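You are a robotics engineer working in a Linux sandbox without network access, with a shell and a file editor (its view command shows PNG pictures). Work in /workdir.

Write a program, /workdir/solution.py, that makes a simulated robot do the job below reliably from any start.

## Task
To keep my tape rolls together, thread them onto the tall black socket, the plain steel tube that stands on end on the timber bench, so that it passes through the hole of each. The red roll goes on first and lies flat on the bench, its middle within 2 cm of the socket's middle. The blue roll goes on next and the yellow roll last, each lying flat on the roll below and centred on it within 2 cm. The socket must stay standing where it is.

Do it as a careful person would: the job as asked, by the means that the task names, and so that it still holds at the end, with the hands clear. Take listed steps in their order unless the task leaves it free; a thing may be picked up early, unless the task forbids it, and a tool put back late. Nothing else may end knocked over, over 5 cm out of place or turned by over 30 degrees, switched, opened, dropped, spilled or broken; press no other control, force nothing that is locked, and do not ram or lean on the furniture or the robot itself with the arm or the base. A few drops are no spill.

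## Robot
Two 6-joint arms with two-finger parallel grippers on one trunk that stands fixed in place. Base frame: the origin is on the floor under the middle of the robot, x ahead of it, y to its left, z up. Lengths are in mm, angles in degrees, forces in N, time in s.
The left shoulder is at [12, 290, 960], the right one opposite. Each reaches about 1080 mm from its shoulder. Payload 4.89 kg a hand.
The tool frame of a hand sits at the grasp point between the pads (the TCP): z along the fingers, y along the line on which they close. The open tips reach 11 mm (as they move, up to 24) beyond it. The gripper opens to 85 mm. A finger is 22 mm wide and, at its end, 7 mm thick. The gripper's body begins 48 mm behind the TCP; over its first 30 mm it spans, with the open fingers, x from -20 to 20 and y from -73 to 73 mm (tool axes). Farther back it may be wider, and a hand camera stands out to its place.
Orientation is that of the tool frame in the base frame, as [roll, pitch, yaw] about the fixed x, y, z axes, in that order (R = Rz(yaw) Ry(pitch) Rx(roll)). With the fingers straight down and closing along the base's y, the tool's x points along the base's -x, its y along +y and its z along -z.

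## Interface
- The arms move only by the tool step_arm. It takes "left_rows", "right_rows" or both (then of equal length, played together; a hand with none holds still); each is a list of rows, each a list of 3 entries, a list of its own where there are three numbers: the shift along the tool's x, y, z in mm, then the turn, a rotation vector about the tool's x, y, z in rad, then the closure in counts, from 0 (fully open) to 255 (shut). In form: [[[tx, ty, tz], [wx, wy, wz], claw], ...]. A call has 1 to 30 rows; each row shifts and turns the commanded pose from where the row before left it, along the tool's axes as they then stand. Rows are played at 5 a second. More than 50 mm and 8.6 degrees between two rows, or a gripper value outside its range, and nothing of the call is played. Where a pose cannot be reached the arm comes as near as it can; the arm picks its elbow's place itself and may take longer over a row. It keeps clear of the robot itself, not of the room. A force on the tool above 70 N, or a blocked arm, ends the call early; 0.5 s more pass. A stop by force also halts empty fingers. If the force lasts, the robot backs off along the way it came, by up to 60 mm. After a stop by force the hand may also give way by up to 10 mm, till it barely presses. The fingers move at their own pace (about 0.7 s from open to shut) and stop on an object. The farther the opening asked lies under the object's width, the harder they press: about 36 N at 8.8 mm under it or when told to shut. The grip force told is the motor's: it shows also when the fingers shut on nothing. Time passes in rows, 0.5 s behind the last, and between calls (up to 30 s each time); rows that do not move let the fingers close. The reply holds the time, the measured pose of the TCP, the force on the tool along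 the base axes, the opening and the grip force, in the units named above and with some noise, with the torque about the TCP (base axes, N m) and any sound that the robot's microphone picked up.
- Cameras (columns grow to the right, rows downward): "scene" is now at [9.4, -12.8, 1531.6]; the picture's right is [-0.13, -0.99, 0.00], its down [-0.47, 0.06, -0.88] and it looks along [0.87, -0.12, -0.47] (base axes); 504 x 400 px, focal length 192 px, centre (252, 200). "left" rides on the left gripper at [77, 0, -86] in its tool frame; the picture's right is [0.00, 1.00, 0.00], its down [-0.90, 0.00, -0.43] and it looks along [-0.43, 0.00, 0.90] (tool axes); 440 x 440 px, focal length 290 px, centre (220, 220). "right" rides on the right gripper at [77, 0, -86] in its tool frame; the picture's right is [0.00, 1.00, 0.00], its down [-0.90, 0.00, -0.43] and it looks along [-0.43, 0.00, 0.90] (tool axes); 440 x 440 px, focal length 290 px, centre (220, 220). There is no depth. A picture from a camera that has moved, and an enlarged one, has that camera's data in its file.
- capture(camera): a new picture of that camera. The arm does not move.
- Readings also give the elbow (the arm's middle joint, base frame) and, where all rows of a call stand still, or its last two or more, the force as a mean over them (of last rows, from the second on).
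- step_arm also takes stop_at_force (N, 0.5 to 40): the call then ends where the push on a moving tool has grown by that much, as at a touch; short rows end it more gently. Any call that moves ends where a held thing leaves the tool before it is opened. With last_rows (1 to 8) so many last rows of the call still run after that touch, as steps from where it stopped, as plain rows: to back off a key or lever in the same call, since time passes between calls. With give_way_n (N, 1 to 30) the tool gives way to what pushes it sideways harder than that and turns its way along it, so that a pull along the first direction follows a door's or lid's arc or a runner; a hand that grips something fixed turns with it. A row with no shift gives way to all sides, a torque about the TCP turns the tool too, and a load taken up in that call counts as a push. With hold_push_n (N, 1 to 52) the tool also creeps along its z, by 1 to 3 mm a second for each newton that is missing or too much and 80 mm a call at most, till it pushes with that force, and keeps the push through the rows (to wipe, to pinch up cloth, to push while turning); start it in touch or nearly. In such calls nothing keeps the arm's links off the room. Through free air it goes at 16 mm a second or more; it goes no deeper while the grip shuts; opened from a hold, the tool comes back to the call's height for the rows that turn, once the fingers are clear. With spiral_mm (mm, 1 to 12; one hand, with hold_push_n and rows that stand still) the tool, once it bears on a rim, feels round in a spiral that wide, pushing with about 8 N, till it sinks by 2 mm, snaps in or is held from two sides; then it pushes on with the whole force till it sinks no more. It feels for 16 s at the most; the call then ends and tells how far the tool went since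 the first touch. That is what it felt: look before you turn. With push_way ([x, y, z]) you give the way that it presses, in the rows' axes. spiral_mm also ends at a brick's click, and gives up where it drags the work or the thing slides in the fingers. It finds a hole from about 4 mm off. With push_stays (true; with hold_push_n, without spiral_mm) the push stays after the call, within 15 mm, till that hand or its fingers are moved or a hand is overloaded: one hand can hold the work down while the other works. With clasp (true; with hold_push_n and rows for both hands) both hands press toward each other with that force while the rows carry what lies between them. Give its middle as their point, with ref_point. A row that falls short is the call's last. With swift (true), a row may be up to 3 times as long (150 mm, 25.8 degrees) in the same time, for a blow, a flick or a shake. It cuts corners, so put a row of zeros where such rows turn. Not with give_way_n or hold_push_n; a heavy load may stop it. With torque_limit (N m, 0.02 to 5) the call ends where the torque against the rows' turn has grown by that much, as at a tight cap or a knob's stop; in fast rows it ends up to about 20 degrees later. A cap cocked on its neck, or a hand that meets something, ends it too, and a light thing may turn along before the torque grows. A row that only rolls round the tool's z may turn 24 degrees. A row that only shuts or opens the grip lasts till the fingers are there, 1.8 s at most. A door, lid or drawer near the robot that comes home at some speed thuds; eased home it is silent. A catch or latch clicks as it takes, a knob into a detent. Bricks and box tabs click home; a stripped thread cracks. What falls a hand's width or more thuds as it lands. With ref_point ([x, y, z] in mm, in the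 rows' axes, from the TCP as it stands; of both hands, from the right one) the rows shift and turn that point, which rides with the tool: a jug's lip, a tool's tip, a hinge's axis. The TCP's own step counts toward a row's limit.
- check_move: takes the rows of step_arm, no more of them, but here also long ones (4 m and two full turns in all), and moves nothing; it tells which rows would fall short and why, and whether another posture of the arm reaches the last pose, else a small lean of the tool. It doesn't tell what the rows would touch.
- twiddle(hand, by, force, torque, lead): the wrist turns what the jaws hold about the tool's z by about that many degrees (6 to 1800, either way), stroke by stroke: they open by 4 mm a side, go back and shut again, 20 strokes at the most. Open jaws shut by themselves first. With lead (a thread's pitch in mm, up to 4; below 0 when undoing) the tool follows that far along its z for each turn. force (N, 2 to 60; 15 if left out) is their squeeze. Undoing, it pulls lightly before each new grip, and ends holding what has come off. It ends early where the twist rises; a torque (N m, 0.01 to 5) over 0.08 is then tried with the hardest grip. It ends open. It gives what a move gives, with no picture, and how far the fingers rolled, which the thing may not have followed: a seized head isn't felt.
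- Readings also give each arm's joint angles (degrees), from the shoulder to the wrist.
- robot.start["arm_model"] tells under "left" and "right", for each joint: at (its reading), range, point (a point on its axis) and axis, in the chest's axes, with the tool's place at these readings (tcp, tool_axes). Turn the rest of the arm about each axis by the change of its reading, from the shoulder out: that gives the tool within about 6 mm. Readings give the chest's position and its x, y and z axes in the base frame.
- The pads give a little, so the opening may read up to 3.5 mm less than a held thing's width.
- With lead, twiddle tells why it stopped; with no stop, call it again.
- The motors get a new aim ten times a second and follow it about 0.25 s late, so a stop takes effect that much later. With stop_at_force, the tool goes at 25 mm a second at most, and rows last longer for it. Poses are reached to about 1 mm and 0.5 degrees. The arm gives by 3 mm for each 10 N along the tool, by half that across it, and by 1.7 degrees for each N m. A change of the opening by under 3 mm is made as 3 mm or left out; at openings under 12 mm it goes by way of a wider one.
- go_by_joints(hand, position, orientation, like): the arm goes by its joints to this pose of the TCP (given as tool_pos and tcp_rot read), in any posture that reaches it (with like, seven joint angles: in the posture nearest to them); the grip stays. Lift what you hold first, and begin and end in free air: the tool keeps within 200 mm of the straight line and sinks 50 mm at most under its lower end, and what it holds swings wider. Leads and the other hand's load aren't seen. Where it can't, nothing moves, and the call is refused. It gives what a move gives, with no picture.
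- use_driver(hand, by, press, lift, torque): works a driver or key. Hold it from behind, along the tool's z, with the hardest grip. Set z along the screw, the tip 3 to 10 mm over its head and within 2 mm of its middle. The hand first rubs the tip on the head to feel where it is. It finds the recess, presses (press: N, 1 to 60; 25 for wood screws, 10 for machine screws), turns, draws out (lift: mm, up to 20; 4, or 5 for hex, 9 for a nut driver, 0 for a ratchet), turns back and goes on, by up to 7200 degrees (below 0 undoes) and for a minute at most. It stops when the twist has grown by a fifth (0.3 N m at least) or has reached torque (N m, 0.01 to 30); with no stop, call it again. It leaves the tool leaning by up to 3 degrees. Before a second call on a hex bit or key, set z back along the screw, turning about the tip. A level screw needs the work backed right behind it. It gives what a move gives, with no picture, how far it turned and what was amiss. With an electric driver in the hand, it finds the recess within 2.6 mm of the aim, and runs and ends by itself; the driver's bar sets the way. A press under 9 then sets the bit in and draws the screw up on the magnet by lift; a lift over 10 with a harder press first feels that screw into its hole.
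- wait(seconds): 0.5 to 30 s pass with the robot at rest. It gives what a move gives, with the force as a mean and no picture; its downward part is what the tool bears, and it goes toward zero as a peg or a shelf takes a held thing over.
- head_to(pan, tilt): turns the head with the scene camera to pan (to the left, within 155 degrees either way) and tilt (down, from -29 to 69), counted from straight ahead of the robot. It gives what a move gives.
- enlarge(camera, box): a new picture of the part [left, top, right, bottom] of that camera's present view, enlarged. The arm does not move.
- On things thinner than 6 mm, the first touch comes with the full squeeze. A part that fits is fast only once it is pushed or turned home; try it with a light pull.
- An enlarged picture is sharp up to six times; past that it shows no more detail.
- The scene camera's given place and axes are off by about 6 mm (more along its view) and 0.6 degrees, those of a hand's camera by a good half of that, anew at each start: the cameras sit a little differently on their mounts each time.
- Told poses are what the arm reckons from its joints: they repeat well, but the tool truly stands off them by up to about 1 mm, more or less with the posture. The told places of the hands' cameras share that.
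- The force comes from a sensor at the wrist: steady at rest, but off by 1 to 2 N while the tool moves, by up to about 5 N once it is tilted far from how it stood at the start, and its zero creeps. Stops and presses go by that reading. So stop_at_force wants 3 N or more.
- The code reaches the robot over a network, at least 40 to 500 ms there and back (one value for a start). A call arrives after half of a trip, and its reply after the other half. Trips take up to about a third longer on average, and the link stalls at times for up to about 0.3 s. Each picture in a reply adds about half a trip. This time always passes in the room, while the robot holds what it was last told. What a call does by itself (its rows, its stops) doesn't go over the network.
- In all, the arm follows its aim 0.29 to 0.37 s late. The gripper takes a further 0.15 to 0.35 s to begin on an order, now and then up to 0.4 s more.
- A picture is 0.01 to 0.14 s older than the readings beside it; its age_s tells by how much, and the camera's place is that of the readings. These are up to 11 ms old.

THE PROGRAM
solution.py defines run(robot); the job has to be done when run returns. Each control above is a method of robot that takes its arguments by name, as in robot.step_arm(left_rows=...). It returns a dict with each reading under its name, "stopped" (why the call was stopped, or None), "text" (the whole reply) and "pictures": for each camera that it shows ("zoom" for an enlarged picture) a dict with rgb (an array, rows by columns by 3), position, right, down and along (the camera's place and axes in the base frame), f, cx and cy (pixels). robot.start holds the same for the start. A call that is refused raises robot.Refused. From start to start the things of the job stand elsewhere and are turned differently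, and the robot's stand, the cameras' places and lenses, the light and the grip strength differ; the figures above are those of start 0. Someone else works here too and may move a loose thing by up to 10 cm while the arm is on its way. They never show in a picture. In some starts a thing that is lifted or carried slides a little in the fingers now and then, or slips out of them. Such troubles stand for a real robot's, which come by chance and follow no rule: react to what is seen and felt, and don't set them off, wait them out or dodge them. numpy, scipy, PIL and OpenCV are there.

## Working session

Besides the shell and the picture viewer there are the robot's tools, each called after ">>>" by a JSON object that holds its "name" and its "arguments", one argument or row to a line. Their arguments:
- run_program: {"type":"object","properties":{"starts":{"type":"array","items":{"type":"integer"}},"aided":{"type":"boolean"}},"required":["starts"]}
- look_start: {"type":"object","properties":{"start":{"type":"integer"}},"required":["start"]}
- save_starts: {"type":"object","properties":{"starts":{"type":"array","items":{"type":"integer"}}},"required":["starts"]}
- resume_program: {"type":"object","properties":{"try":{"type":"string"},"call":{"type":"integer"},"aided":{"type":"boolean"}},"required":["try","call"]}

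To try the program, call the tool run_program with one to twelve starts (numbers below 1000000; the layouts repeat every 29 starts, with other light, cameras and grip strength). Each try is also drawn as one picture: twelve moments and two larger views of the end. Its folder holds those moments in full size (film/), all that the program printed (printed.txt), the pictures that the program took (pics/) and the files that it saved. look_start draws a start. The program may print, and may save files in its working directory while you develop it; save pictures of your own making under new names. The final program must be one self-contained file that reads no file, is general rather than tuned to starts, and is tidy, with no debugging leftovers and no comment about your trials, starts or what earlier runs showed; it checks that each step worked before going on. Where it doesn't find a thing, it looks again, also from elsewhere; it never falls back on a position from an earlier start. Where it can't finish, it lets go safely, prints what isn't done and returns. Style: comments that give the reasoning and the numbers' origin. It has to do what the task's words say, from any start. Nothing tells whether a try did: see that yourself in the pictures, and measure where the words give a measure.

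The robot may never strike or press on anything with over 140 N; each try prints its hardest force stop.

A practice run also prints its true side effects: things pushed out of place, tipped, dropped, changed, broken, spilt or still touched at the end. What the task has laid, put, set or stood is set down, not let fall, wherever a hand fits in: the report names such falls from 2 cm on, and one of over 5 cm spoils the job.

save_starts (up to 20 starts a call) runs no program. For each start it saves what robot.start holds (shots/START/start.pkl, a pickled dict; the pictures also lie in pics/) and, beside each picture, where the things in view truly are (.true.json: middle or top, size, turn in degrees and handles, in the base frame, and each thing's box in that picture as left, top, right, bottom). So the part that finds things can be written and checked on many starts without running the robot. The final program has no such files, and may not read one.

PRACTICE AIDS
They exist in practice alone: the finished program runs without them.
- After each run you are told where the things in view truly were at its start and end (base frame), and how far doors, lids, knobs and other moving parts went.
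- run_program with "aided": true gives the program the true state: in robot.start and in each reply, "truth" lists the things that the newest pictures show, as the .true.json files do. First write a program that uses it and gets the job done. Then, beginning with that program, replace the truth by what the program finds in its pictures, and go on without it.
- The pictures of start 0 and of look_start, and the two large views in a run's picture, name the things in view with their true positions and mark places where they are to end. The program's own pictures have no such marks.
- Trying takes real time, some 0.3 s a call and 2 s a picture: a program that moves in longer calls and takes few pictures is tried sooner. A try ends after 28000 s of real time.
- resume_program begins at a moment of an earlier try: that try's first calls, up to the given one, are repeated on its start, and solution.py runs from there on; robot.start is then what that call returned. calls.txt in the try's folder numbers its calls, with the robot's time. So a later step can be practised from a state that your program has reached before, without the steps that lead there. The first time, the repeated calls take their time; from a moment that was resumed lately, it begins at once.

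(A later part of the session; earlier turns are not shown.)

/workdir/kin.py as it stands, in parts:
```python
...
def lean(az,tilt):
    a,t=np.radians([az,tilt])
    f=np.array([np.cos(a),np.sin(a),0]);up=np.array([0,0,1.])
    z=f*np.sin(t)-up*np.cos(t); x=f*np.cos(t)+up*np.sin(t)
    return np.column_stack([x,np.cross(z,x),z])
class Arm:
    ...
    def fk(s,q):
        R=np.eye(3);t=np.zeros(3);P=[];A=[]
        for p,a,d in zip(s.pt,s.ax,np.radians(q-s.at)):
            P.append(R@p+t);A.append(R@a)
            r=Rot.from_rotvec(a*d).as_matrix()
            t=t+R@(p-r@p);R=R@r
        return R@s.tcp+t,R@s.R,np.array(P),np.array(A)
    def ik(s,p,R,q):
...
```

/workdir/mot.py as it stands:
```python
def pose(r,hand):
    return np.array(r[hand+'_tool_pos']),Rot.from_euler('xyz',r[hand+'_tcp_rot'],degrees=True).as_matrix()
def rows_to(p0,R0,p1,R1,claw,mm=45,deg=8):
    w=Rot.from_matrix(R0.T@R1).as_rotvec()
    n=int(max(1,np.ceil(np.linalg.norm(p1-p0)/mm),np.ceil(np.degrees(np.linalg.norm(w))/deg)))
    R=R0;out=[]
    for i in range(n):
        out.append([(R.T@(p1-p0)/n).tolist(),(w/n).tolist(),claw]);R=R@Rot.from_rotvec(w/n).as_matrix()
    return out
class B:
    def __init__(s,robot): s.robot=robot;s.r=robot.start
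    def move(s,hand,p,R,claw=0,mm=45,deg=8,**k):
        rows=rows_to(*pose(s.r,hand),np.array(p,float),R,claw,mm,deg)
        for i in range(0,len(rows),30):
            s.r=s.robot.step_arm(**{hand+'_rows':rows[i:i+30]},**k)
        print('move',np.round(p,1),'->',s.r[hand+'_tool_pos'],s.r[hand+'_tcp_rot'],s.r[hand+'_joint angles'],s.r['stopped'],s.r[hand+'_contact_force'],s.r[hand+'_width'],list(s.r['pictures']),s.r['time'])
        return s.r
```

>>> {"name": "run_program", "arguments": {
  "starts": [0],
  "aided": true
}}

```text
start 0: the program ran to its end; ended at 42 s after 27 calls; force stops 0; side effects: none; picture: runs/003_start0/film.png
truly, at the start (base frame, mm): tape roll middle [772.0, 176.0, 1080.0], turned 97.0 degrees; tape roll middle [792.0, -167.0, 1080.0], turned 116.0 degrees; tape roll middle [650.0, 0.0, 1080.0], turned -90.0 degrees; impact socket middle [749.0, -19.0, 1107.0], turned -90.0 degrees; polish tin middle [670.0, 310.0, 1130.0], turned -90.0 degrees; shop rag middle [644.0, -200.0, 1071.0], its own corners [[591.0, -101.0, 1071.0], [599.0, -300.0, 1071.0], [604.0, -302.0, 1073.0], [592.0, -104.0, 1074.0]], 52% lying open
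truly, at the end (base frame, mm): tape roll middle [751.0, -20.0, 1080.0], turned 97.0 degrees; tape roll middle [792.0, -167.0, 1080.0], turned 116.0 degrees; tape roll middle [650.0, 0.0, 1080.0], turned -90.0 degrees; impact socket middle [749.0, -19.0, 1107.0], turned -90.0 degrees; shop rag middle [644.0, -200.0, 1071.0], its own corners [[591.0, -101.0, 1071.0], [599.0, -300.0, 1071.0], [604.0, -302.0, 1073.0], [592.0, -104.0, 1074.0]], 52% lying open; polish tin middle [670.0, 310.0, 1130.0], turned -90.0 degrees; clamp middle [900.0, -335.0, 1195.0], turned -90.0 degrees; hardware pack middle [720.0, -400.0, 1125.0], turned -76.0 degrees; spray can middle [960.0, 340.0, 1170.0], turned -90.0 degrees; funnel middle [670.0, 600.0, 1140.0], turned -90.0 degrees
truly, parts that move: tackle box second drawer slides from 0 (shut) to 134 (open) mm: 0 at the start, 0 to 0 on the way, 0 at the end; tackle box top drawer slides from 0 (shut) to 134 (open) mm: 0 at the start, 0 to 0 on the way, 0 at the end; tackle box lid latch turns from 0 (shut) to 70 (open) degrees: 0 at the start, 0 to 0 on the way, 0 at the end; tackle box bottom drawer slides from 0 (shut) to 134 (open) mm: 0 at the start, 0 to 0 on the way, 0 at the end
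1.9
move [ 680  150 1340] -> [679.0, 149.4, 1338.5] [179.9, -35.8, 10.5] [37.9, 48.2, 0.0, 4.4, 85.2, 105.7, -157.2] None [-1.1, -0.7, -0.5] 85.3 [] 15.2
move [ 772.  176. 1190.] -> [771.4, 176.4, 1191.5] [-179.9, -49.6, 9.6] [36.9, 45.3, 0.0, 42.1, 133.7, 110.3, -161.5] None [-1.6, -1.7, 0.0] 85.3 [] 18.9
move [ 772.  176. 1120.] -> [772.3, 175.8, 1119.2] [180.0, -50.1, 10.2] [36.8, 45.8, 0.0, 52.3, 145.1, 110.0, -162.2] None [-1.0, -1.9, 0.1] 85.3 [] 21.4
move [ 772.  176. 1089.] -> [772.2, 175.6, 1088.8] [180.0, -50.1, 10.2] [36.8, 46.6, 0.0, 55.2, 148.8, 110.0, -162.2] None [-0.9, -1.5, 0.5] 85.3 [] 24.4
move [ 772.  176. 1089.] -> [772.0, 175.7, 1089.6] [-179.9, -50.1, 9.5] [36.9, 46.7, 0.0, 54.9, 148.5, 110.6, -161.6] None [-0.1, -1.5, 2.8] 79.7 [] 26.8
time: 26.8
left_tool_pos: [299.6, 620.3, 1350.5]
left_tcp_rot: [180.0, 0.0, 180.0]
left_contact_force: [0.0, -0.1, 0.2]
left_wrist_torque: [0.01, -0.01, 0.01]
left_width: 85.3
left_grip_force: 0.0
left_joint angles: [-65.3, -18.6, 0.0, 72.8, 54.1, 90.0, -65.3]
left_elbow: [10.0, 293.9, 1362.9]
right_tool_pos: [772.0, 175.7, 1089.6]
right_tcp_rot: [-179.9, -50.1, 9.5]
right_contact_force: [-0.1, -1.5, 2.8]
right_wrist_torque: [0.13, -0.09, 0.14]
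right_width: 79.7
right_grip_force: 35.7
right_joint angles: [36.9, 46.7, 0.0, 54.9, 148.5, 110.6, -161.6]
right_elbow: [302.9, -228.8, 1250.9]
right joints allow a turn about the tool's z of: [330.0, -10.0]
chest position: [0.1, -0.0, 960.0]
chest axes: [[1.0, 0.0, 0.0], [0.0, 1.0, 0.0], [0.0, 0.0, 1.0]]
head pan, tilt: [0.1, 30.0]
move [ 772.  176. 1180.] -> [772.2, 177.0, 1178.6] [179.9, -49.9, 10.1] [36.8, 45.2, 0.0, 44.4, 136.3, 110.2, -162.0] None [-1.1, -1.9, -1.3] 79.7 [] 28.4
move [ 749.   -19.  1178.5] -> [749.1, -19.7, 1179.7] [180.0, -50.0, 10.1] [23.6, 22.8, 0.0, 80.8, 152.8, 100.3, -171.2] None [-0.9, -1.3, -0.1] 79.7 [] 31.0
move [ 749.   -19.  1084.5] -> [750.1, -19.2, 1089.7] [-180.0, -50.1, 10.1] [23.7, 27.1, 0.0, 88.4, 164.8, 100.4, -171.2] stopped in row 20 (right hand): the force on the tool changed by as much as was asked; the commanded pose now lies on the row's line, as far along as the tool got [-0.8, -1.7, 0.9] 79.7 [] 37.2
move [ 750.1  -19.2 1089.7] -> [750.3, -19.9, 1089.6] [-180.0, -50.1, 10.1] [23.6, 27.1, 0.0, 88.5, 164.8, 100.3, -171.2] None [-0.6, -1.5, 0.3] 85.3 [] 39.8
move [ 750.1  -19.2 1189.7] -> [750.6, -18.6, 1189.9] [-180.0, -49.9, 10.1] [23.7, 22.8, 0.0, 79.2, 151.2, 100.4, -171.2] None [-1.0, -1.5, -0.3] 85.3 [] 41.4
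```

```bash
cd /workdir; ls runs/003_start0 runs/003_start0/pics runs/003_start0/film; cat runs/003_start0/calls.txt | cut -c1-150; head -c 3500 runs/003_start0/printed.txt | tail -c 2300
```

```text
runs/003_start0:
calls.txt
film
film.png
pics
printed.txt
solution.py

runs/003_start0/film:
00_0s.png
01_6s.png
02_6s.png
03_12s.png
04_17s.png
05_17s.png
06_24s.png
07_24s.png
08_31s.png
09_37s.png
10_37s.png
11_42s.png

runs/003_start0/pics:
000_left.json
000_left.png
000_right.json
000_right.png
000_scene.json
000_scene.png
007_right.json
007_right.png
009_right.json
009_right.png
013_right.json
013_right.png
014_zoom.json
014_zoom.png
016_right.json
016_right.png
019_right.json
019_right.png
022_right.json
022_right.png
025_right.json
025_right.png
026_zoom.json
026_zoom.png
029_right.json
029_right.png
030_zoom.json
030_zoom.png
033_right.json
033_right.png
1 3.0 s step_arm
2 6.4 s step_arm
3 9.8 s step_arm
4 11.9 s step_arm
5 12.3 s capture
6 15.2 s step_arm
7 15.5 s capture
8 17.1 s head_to
9 18.9 s step_arm
10 19.2 s capture
11 19.8 s enlarge
12 21.4 s step_arm
13 21.8 s capture
14 24.4 s step_arm
15 24.7 s capture
16 26.8 s step_arm
17 28.4 s step_arm
18 28.9 s capture
19 31.0 s step_arm
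20 31.4 s capture
21 31.9 s enlarge
22 37.2 s step_arm
23 37.5 s capture
24 38.1 s enlarge
25 39.8 s step_arm
26 41.4 s step_arm
27 41.7 s capture
_tool_pos: [299.4, 619.9, 1351.1]
left_tcp_rot: [-179.8, 0.1, 179.9]
left_contact_force: [-0.3, -0.4, 0.3]
left_wrist_torque: [0.05, -0.03, 0.01]
left_width: 85.3
left_grip_force: 0.0
left_joint angles: [-65.5, -18.5, 0.0, 72.5, 53.9, 89.8, -65.5]
left_elbow: [10.0, 293.9, 1362.9]
right_tool_pos: [346.9, -173.8, 1356.2]
right_tcp_rot: [180.0, 0.0, 180.0]
right_contact_force: [0.2, -0.1, -0.1]
right_wrist_torque: [0.0, 0.04, -0.01]
right_width: 85.3
right_grip_force: 0.0
right_joint angles: [19.9, -9.6, 0.0, 65.6, 55.9, 90.0, 19.9]
right_elbow: [-9.0, -438.0, 1379.0]
left joints allow a turn about the tool's z of: [110.0, -240.0]
chest position: [0.1, -0.2, 960.0]
chest axes: [[1.0, 0.0, 0.0], [0.0, 1.0, 0.0002], [0.0, -0.0002, 1.0]]
head pan, tilt: [-7.6, 28.3]
move [ 400 -200 1350] -> [400.5, -200.0, 1349.9] [-179.9, 0.2, -90.1] [13.5, -6.7, 0.0, 64.4, 57.8, 89.8, -76.5] None [-0.5, 0.1, -0.1] 85.3 [] 6.4
move [ 450 -200 1350] -> [449.1, -199.6, 1350.4] [179.7, 0.2, 0.1] [12.3, -0.6, 0.0, 58.5, 57.7, 90.3, -167.8] None [-1.0, 0.3, 0.3] 85.3 [] 9.8
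move [ 680 -100 1340] -> [679.9, -100.5, 1340.1] [-179.9, -34.7, -0.3] [20.2, 14.2, 0.0, 59.2, 106.4, 101.4, -162.9] None [-1.1, -1.3, -0.3] 85.3 [] 11.9
move [ 680  150 1340] -> [679.0, 149.4, 1338.5] [179.9, -35.8, 10.5] [37.9, 48.2, 0.0, 4.4, 85.2, 105.7, -157.2] None [-1.1, -0.7, -0.5] 85.3 [] 15.2
move [ 772.  176. 1190.] -> [771.4, 176.4, 1191.5] [-179.9, -49.6, 9.6] [36.9, 45.3, 0.0, 42.1, 133.7, 110.3, -161.5] None [-1.6, -1.7, 0.0] 85.3 [] 18.9
move [ 772.  176. 1120.] -> [772.3, 175.8, 1119.2] [180.0, -50.1, 10.2] [36.8, 45.8, 0.0, 52.3, 145.1, 110.0, -162.2] None [-1.0, -1.9, 0.1] 85.3 [] 21.4
move [ 772.  176. 1089.] -> [772.2, 175.6, 1088.8] [180.0, -50.1, 10.2] [36.8, 46.6, 0.0, 55.2, 148.8, 110.0, -162.2] None [-0.9, -1.5, 0.5] 85.3 [] 24.4
move [ 772.  176. 1089.] -> [772.0, 175.7, 1089.6] [-179.9, -50.1, 9.5] [36.9, 46.7, 0.0, 54.9, 148.5, 110.6, -161.6] None [-0.1, -1.5, 2.8] 79.7 [] 26.8
time: 26.8
left_tool_pos: [299.6, 620.3, 1350.5]
left_tcp_rot: [180.0, 0.0, 180.0]
left_contact_force: [0.0, -0.1, 0.2]
left_wrist_torque: [0.01, -0.01, 0.01]
left_width: 85.3
left_grip_force: 0.0
left_joint angles: [-65.3, -18.6, 0.0, 72.8, 54.1, 90.0, -65.3]
left_elbow: [10.0, 293.9, 1362.9]
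right_tool_pos: [772
```

View /workdir/runs/003_start0/film.png

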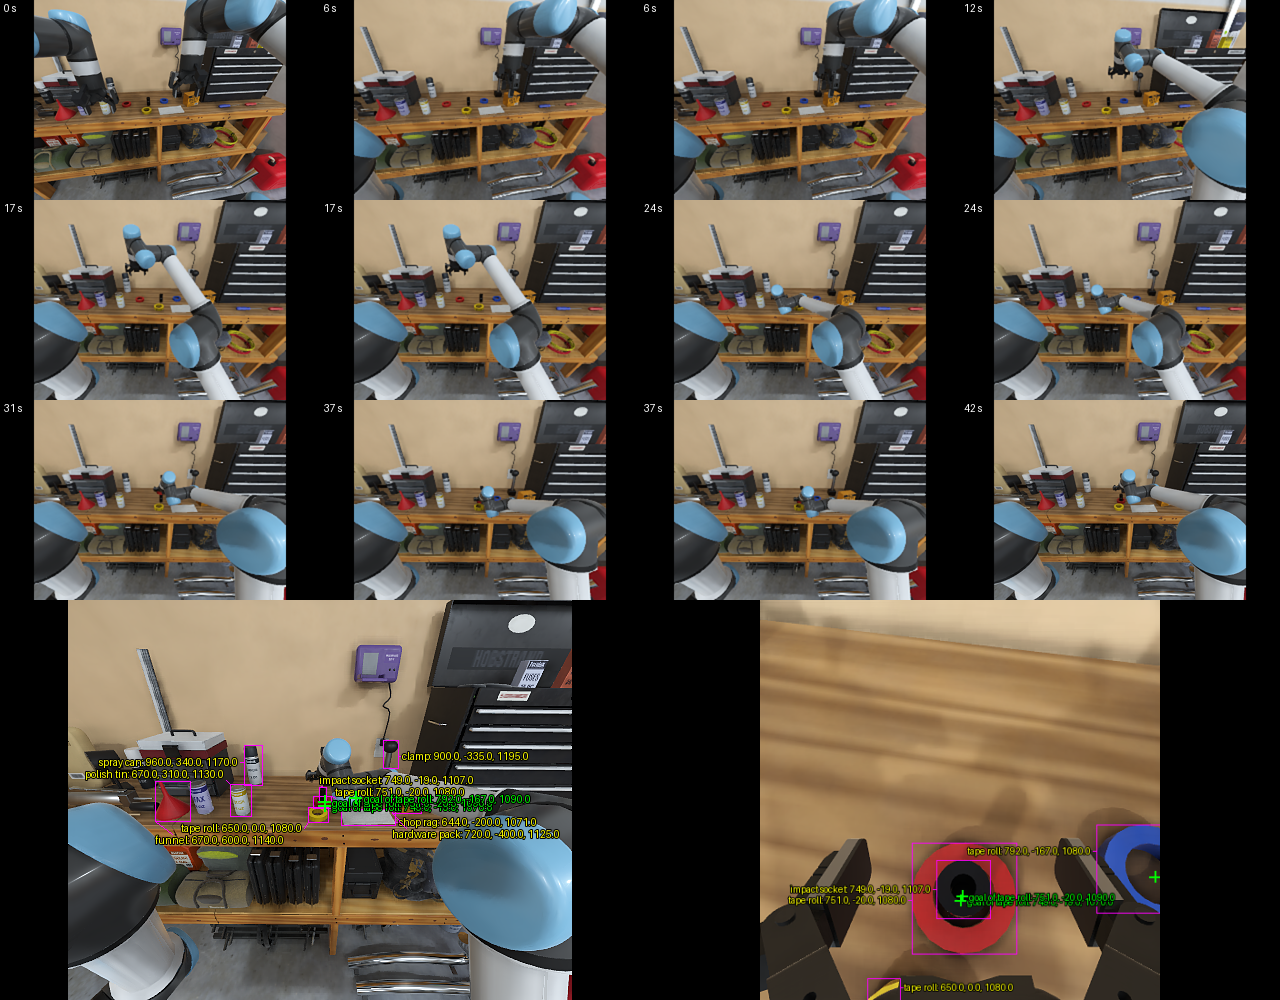

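```bash
cd /workdir; cat > sheet.py <<'E'
import sys,glob
from PIL import Image, ImageDraw
def sheet(files,out,cols=4,sz=440):
    rows=(len(files)+cols-1)//cols
    W=Image.new('RGB',(sz*cols,sz*rows))
    for j,f in enumerate(files):
        im=Image.open(f).convert('RGB'); k=sz/max(im.size); im=im.resize((int(im.size[0]*k),int(im.size[1]*k)),Image.LANCZOS)
        ImageDraw.Draw(im).text((2,2),'/'.join(f.split('/')[-3:]),fill=(0,255,0))
        W.paste(im,(sz*(j%cols),sz*(j//cols)))
    W.save(out)
if __name__=='__main__': sheet(sys.argv[4:],sys.argv[1],int(sys.argv[2]),int(sys.argv[3]))
E
P=runs/003_start0/pics; python3 sheet.py v/a.png 4 440 $P/0{07,09,13,16,19,22,25,29}_right.png $P/014_zoom.png $P/026_zoom.png $P/030_zoom.png $P/033_right.png; cat $P/014_zoom.json; python3 -c "
from PIL import Image; print(Image.open('$P/014_zoom.png').size)"
```

```text
{"position": [9.5, 0.1, 1528.8], "right": [0.0011, -1.0, 0.0], "down": [-0.4994, -0.0005, -0.8664], "along": [0.8664, 0.001, -0.4994], "f": 480.6, "cx": 332.0, "cy": 250.0, "age_s": 0.043}(504, 400)
```

View /workdir/v/a.png

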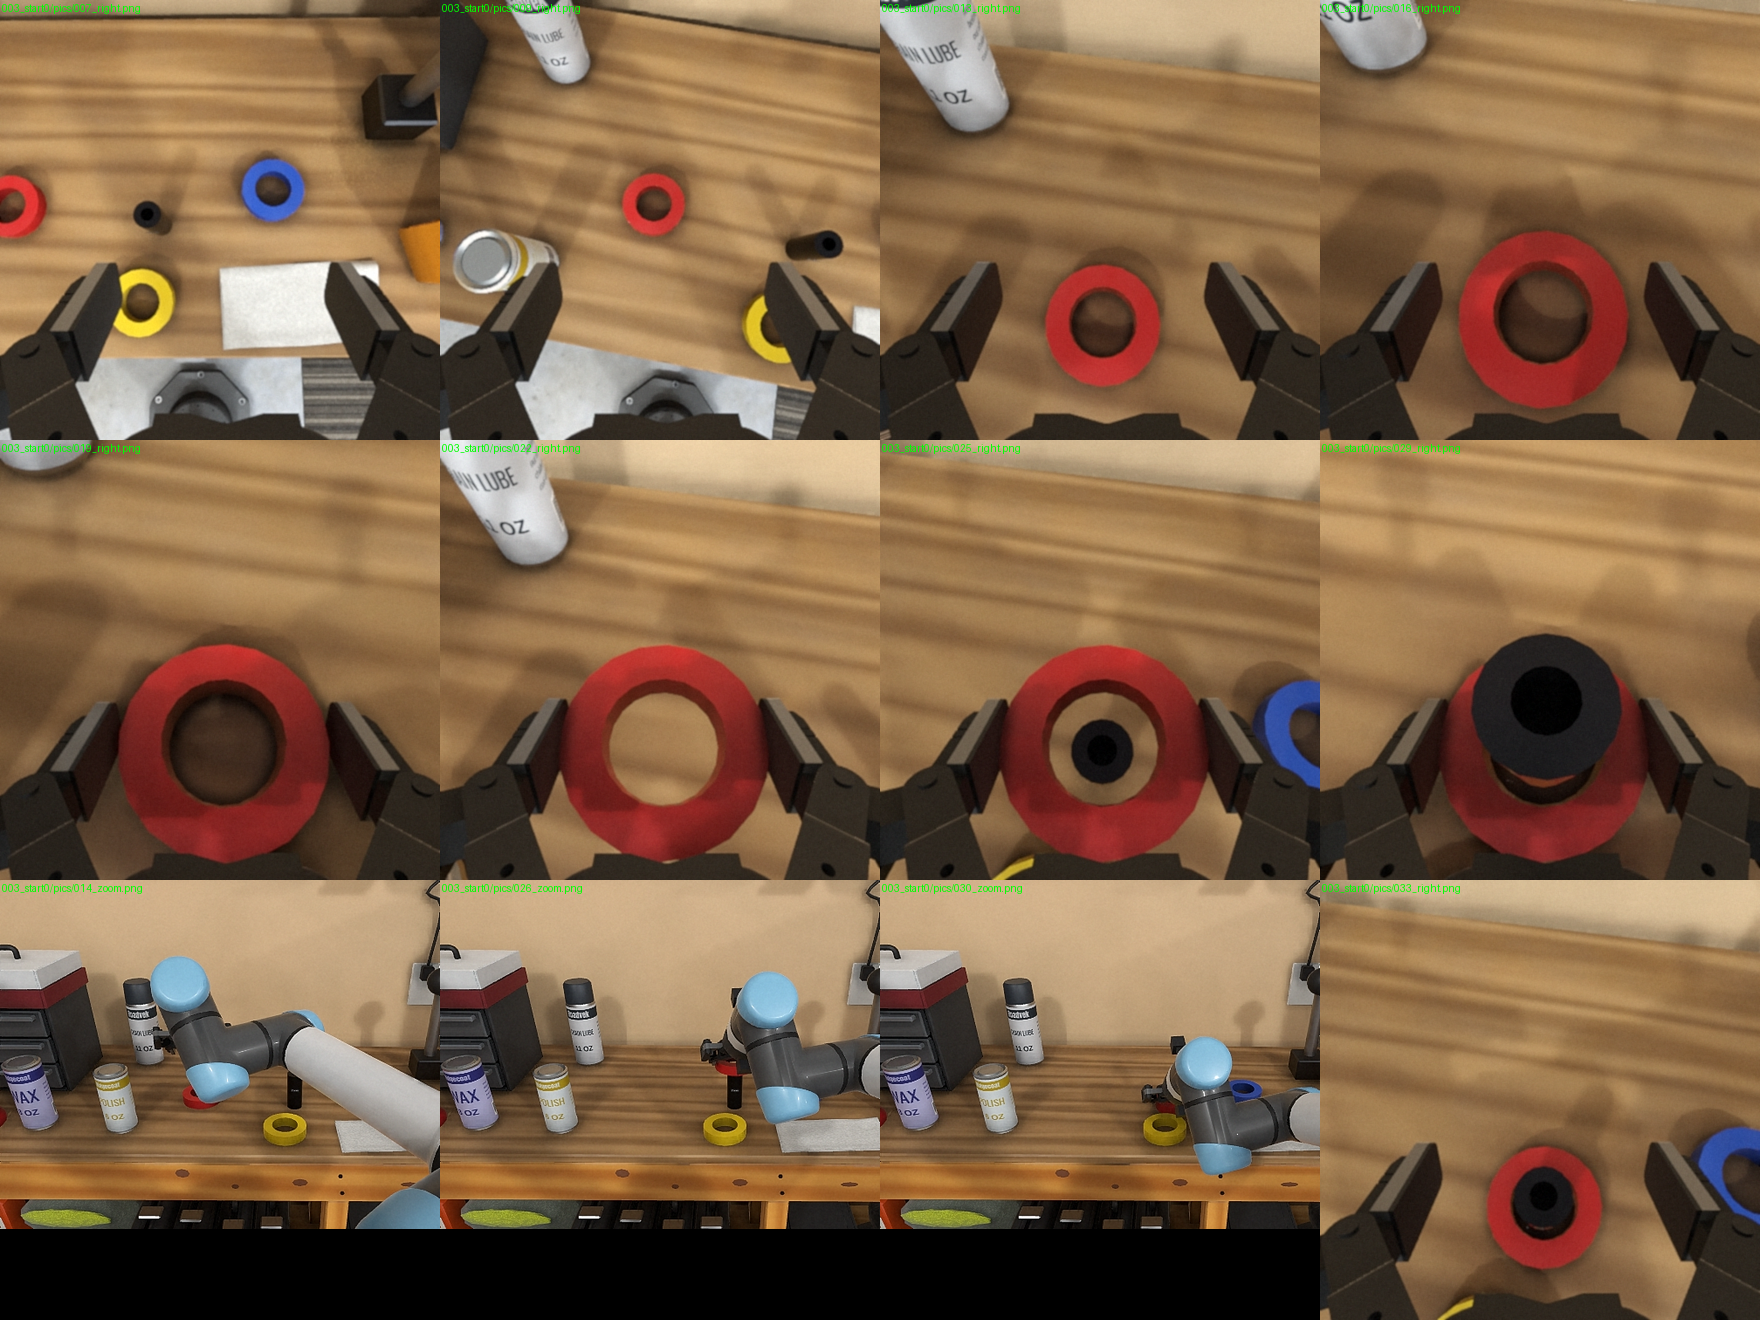

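```bash
cd /workdir; cat > armfit.py <<'E'
from kin import *
import json,cv2
s=pickle.load(open('shots/0/start.pkl','rb')); a=Arm(s,'right')
def spheres(q):
    p,R,P,A=a.fk(np.array(q,float))
    z=R[:,2]; w3=p-242*z; w2=P[4]; w1=P[3]; el=P[2]
    d6=(w2-w3)/np.linalg.norm(w2-w3); d5=(w1-w2)/np.linalg.norm(w1-w2)
    caps=[(p-100*z,w3-25*z,42),(w3,w2+25*d6,42),(w2,w1+25*d5,42),(w1,el,42)]
    out=[]
    for u,v,r in caps:
        for t in np.linspace(0,1,2 if 0 else 5): out.append((u+(v-u)*t,r))
    out.append((p+R@[77,0,-96],22))
    return out
ims=[]
for n,q in (('014',[36.9,45.3,42.1,133.7,110.3,-161.5]),('026',[23.6,22.8,80.8,152.8,100.3,-171.2]),('030',[23.7,27.1,88.4,164.8,100.4,-171.2])):
    c=json.load(open(f'runs/003_start0/pics/{n}_zoom.json')); im=cv2.imread(f'runs/003_start0/pics/{n}_zoom.png')
    k=2.5; im=cv2.resize(im,None,fx=k,fy=k,interpolation=cv2.INTER_CUBIC)
    for p,r in spheres(q):
        d=p-c['position']; z=d@c['along']
        u=c['cx']+c['f']*(d@c['right'])/z; v=c['cy']+c['f']*(d@c['down'])/z
        cv2.circle(im,(int(u*k),int(v*k)),int(k*r*c['f']/z),(0,255,0),1)
    ims.append(im[150:900,(350 if n=='014' else 600):][:,:660])
cv2.imwrite('v/a.png',np.hstack(ims))
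E
python3 armfit.py
```

```text
(no output)
```

View /workdir/v/a.png

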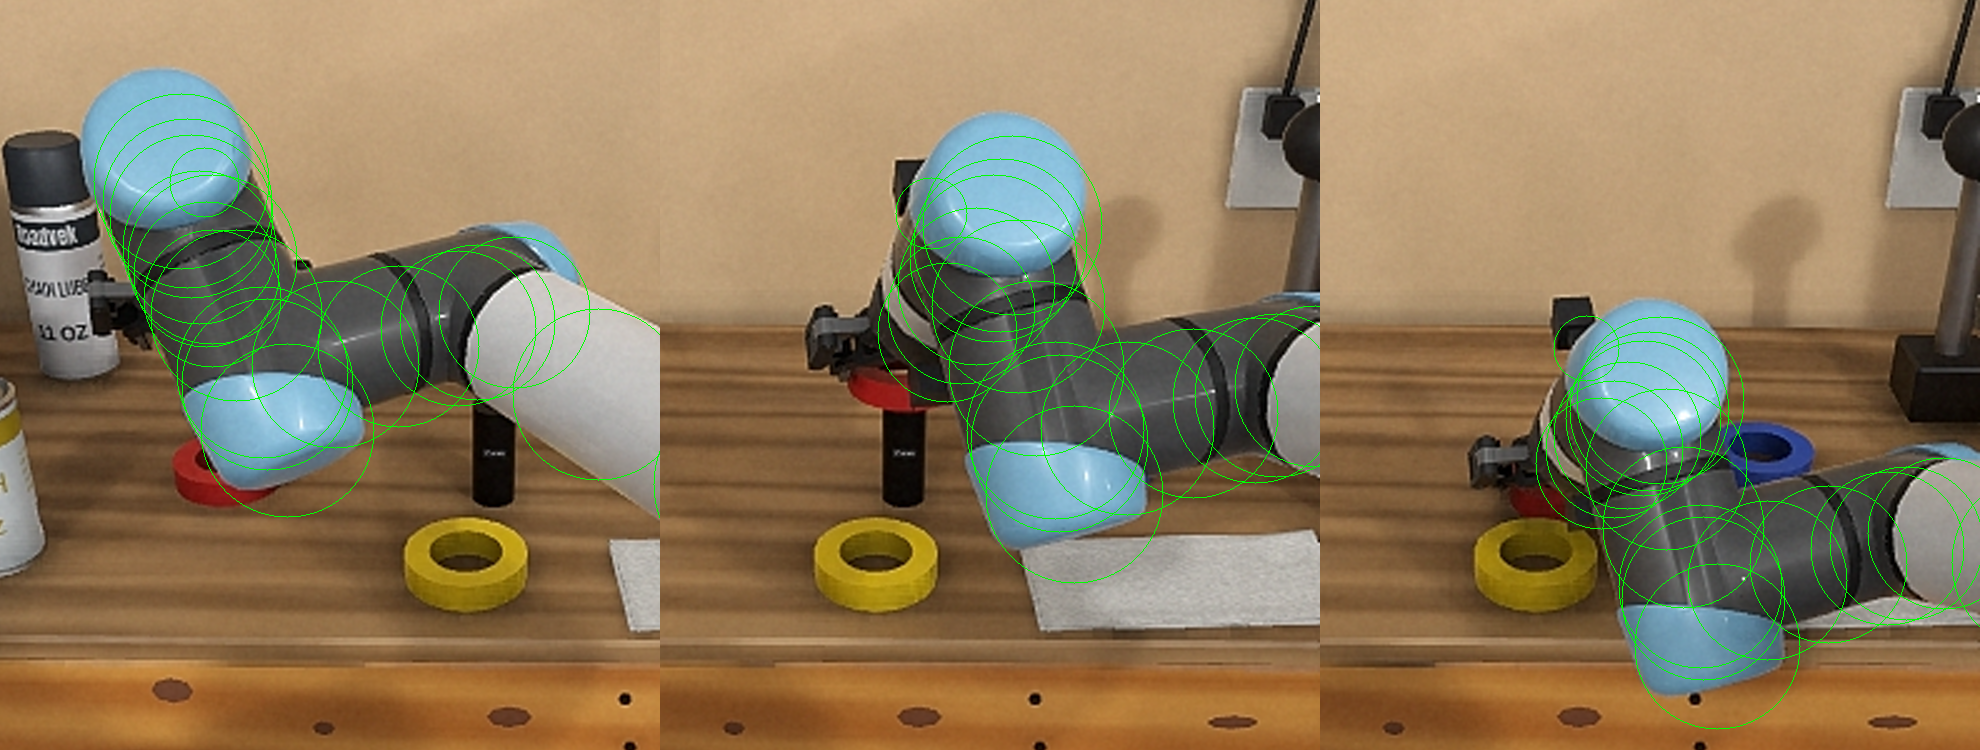

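```bash
cd /workdir; cat > evalclear.py <<'E'
from kin import *
import json,sys
TILT=float(sys.argv[1])
def gripper_pts():
    pts=[]
    for z,o,w in ((11,50,11),(0,50,11),(-3,60,11),(-14,60,11),(-26,66,14),(-37,73,14),(-48,73,20),(-63,73,20),(-78,73,20)):
        for x in (-w,w):
            for y in ((43,o) if z>-48 else np.linspace(0,o,6)):
                pts+=[(x,y,z),(x,-y,z)]
    return np.array(pts,float)
G=gripper_pts()
def spheres(a,q):
    p,R,P,A=a.fk(np.array(q,float))
    z=R[:,2]; w3=p-242*z; w2=P[4]; w1=P[3]; el=P[2]
    d6=(w2-w3)/np.linalg.norm(w2-w3); d5=(w1-w2)/np.linalg.norm(w1-w2)
    C=[];r=[]
    for u,v,rr in [(p-105*z,w3-30*z,44),(w3,w2+30*d6,44),(w2,w1+30*d5,44),(w1,el,44)]:
        n=int(np.linalg.norm(v-u)/25)+2
        C+=list(np.linspace(u,v,n)); r+=[rr]*n
    C.append(p+R@[77,0,-96]); r.append(28)
    return np.vstack([p+G@R.T,C]),np.r_[np.zeros(len(G)),r]
def cyl(C,c,rad,h):
    d=np.hypot(*(C[:,:2]-c[:2]).T)-rad; e=C[:,2]-1070-h
    return np.where((d>0)&(e>0),np.hypot(d,e),np.maximum(d,e))
def layout(i):
    th={}
    for c in ('scene','left','right'):
        for t in json.load(open(f'shots/{i}/pics/000_{c}.true.json'))['things']:
            if 'centre' in t: th[(t['name'],tuple(t['centre']))]=t
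    rolls=[np.array(t['centre']) for t in th.values() if t['name']=='tape roll']
    sock=[np.array(t['centre']) for t in th.values() if 'socket' in t['name']][0]
    rag=[np.array(t['centre']) for t in th.values() if 'rag' in t['name']][0]
    o=np.array([rag[0]-644,rag[1]+200])
    obs=[(o+[670,310],29,120),(o+[680,470],31,130),(o+[670,600],60,140),(o+[960,340],33,200),(o+[900,-335],50,60),(o+[900,-335],25,250),(o+[714,-375],45,110),(o+[726,-425],45,110)]
    return rolls,sock,obs
def best(a,hand,p,obs,dz):
    out={-1:(-99,0),1:(-99,0)}
    for az in range(-80,81,5):
        R=lean(az,TILT); f=np.array([np.cos(np.radians(az)),np.sin(np.radians(az)),0])
        t=np.r_[p[:2],1089+dz]-3*f
        q=a.ik(t,R,[20,30,90,160,90,-180])
        if q is None or q[2]<15: continue
        q2=a.ik(np.r_[t[:2],1190],R,q)
        if q2 is None or q2[2]<15: continue
        j=(q[5]+180)%360-180
        if abs(j)>171: continue
        C,r=spheres(a,q)
        c=min((cyl(C,*o)-r).min() for o in obs)
        b=int(np.sign(j))
        if c>out[b][0]: out[b]=(round(c),az)
    return out
for i in range(29):
    s=pickle.load(open(f'shots/{i}/start.pkl','rb'))
    rolls,sock,obs=layout(i); line=f'{i:2d}'
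    for hand in ('right','left'):
        a=Arm(s,hand); line+=' | '
        for k in range(3):
            others=[(r,40,19) for r in rolls[k+1:]]
            pk=best(a,hand,rolls[k],obs+others+[(sock,15.5,75)],0); pl=best(a,hand,sock,obs+others,19*k)
            line+=' '+'/'.join(f'{min(pk[b][0],pl[b][0],99):3d}' for b in (-1,1))
    print(line,flush=True)
E
time python3 evalclear.py 46
```

```text
 0 |   21/  8  39/ 23  82/ 46 |   21/ 19  39/ 26  82/ 32
 1 |   17/ 19  44/ 38  99/ 63 |   27/ -8  44/ 11  99/ 29
 2 |   18/ 29  50/ 59  99/ 70 |   29/-14  50/  5  99/ 24
 3 |   57/  6  69/ 23  99/ 36 |  -99/  6 -99/-99 -99/ 15
 4 |   29/ 20  51/ 31  99/ 62 |   25/ -6  51/ 12  99/ 27
 5 |   21/ 42  52/ 46  99/ 53 |   51/ -9  52/  5  99/ 19
 6 |   33/-15  55/ -4  88/ 10 |   36/  6  55/ 40  99/ 45
 7 |   64/ 20  82/ 23  99/ 43 |   67/ -6  54/ 11  99/ 28
 8 |   26/ 16  47/ 21  99/ 36 |   34/  1  63/ 15  99/ 34
 9 |   32/ 26  68/ 30  99/ 39 |   44/ -7  78/  6  99/ 19
10 |   21/ 11  30/ 34  99/ 44 |   18/ -7  35/  6  99/ 28
11 |   26/ 15  50/ 20  99/ 36 |   25/ -2  68/ 16  99/ 35
12 |   18/ 33  39/ 37  99/ 46 |   37/-16  39/  0  99/ 14
13 |   31/ 18  62/ 23  99/ 42 |   54/ -6  55/ 11  99/ 25
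14 |   16/  8  12/ 27  90/ 51 |    4/ 20  26/ -6  86/ 52
15 |   25/ 37  50/ 41  99/ 48 |   40/ -3  50/ 14  99/ 31
16 |   21/-11  65/ -2  99/ 21 |   31/ 17  26/ 33  99/ 39
17 |   57/ 32  63/ 36  99/ 44 |   42/ -6  60/ 12  99/ 30
18 |   42/  4  63/ 18  99/ 36 |   47/ -1  67/ 17  99/ 35
19 |   51/ 32  57/ 36  99/ 44 |   54/ -6  57/  7  99/ 19
20 |   32/ 37  75/ 40  99/ 48 |   52/ -4  76/ 12  99/ 25
21 |   22/ 20  39/ 51  99/ 64 |   19/ -8  52/ 10  99/ 27
22 |    8/ 25  54/ 33  99/ 62 |   37/-18  54/  9  99/ 28
23 |   38/ 13  46/ 18  99/ 28 |   57/ -3  56/  7  99/ 19
24 |   49/ 39  46/ 14  99/ 58 |   47/  6  49/ 24  99/ 41
25 |   29/ 19  45/ 37  98/ 67 |   29/  3  46/ 21  98/ 29
26 |   30/ 13  57/ 18  99/ 36 |   37/ -1  57/ 16  99/ 35
27 |    8/ 18  35/ 49  99/ 73 |   28/-11  56/ 13  99/ 52
28 |  -14/ 21  40/ 45  51/  9 |   26/-13  46/ 30  44/ 36
real	0m36.163s
user	0m36.303s
sys	0m0.055s
```

```bash
cd /workdir; sed '/^if __name__/,$d' kin.py > solution.py; cat mot.py >> solution.py; cat >> solution.py <<'E'
def run(robot):
    b=B(robot); log=[]; known={}
    def mv(p,R,claw=0,mm=45,**k):
        rows=rows_to(*pose(b.r,'right'),np.array(p,float),R,claw,mm)
        if not k: rows+= [[[0,0,0],[0,0,0],claw]]*2
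        for i in range(0,len(rows),30):
            b.r=robot.step_arm(right_rows=rows[i:i+30],**k)
            if b.r['stopped']: print('  stop',b.r['stopped'][:150],b.r['right_tool_pos'],b.r['right_width']);break
    def snap(tag):
        b.r=r=robot.capture(camera='right'); log.append((tag,dict(r)))
        T=r['truth']; T=T['things'] if isinstance(T,dict) else T
        for t in T:
            if t['name'] in('tape roll','impact socket'):
                c=np.array(t['centre'])
                if t['name']=='impact socket': k='socket'
                else:
                    if len(known)<4 : continue
                    k=min(('red','blue','yellow'),key=lambda n:np.linalg.norm(known[n]-c) if n!=held[0] else min(np.linalg.norm(known[n]-c),np.linalg.norm(c-r['right_tool_pos'])))
                if k!=held[0] and np.linalg.norm(known[k]-c)>3: print('  MOVED',tag,k,known[k],c,t['tilt'])
                if k==held[0]: print('  held',tag,k,np.round(c-r['right_tool_pos'],1),'tilt',t['tilt'],'w',r['right_width'])
                known[k]=c
    held=[None]
    T=robot.start['truth']; T=T['things'] if isinstance(T,dict) else T
    for n,t in zip(('red','blue','yellow'),[t for t in T if t['name']=='tape roll']): known[n]=np.array(t['centre'])
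    known['socket']=[np.array(t['centre']) for t in T if 'socket' in t['name']][0]
    p,R=pose(b.r,'left'); b.move('left',[300,620,1350],R)
    mv([420,-200,1350],lean(-100,0)); mv([450,-220,1350],lean(-10,10))
    def az(p):
        d=p[:2]-[60,-420]; return np.degrees(np.arctan2(d[1],d[0])-np.arcsin(134/np.linalg.norm(d)))-12
    for y,a in ((-280,-12),(-90,0),(100,0),(290,5)):
        mv([536,y,1335],lean(a,40)); snap('survey')
    for k,n in enumerate(('red','blue','yellow')):
        for h in (130,130,60,60):
            r=known[n]; a=az(r); R=lean(a,46); f=np.array([np.cos(np.radians(a)),np.sin(np.radians(a)),0])
            mv(r-3*f+[0,0,h],R); snap(f'hover{h}')
        r=known[n]
        mv(r-3*f+[0,0,25],R); mv(r-3*f+[0,0,9],R,mm=4,stop_at_force=4); snap('around')
        held[0]=n
        mv(pose(b.r,'right')[0],R,255); snap('gripped')
        mv(r-3*f+[0,0,120],R,255); snap('lifted')
        if b.r['right_width']<70: print('LOST'); break
        for i in range(2):
            s=known['socket']; a=az(s); R=lean(a,46); f=np.array([np.cos(np.radians(a)),np.sin(np.radians(a)),0])
            mv(np.r_[s[:2],1190]-4*f,R,255); snap('over')
        if b.r['right_width']<70: print('LOST'); break
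        mv(np.r_[s[:2],1070+19*k+14]-4*f,R,255,mm=5,stop_at_force=4); snap('down')
        mv(pose(b.r,'right')[0],R,0); held[0]=None
        mv(np.r_[s[:2],1200]-4*f,R,0); snap('released')
    for y,a in ((100,0),(-90,0),(-280,-12)):
        mv([536,y,1335],lean(a,40),0); snap('survey2')
    pickle.dump(log,open('log.pkl','wb'))
E
```

```text
(no output)
```

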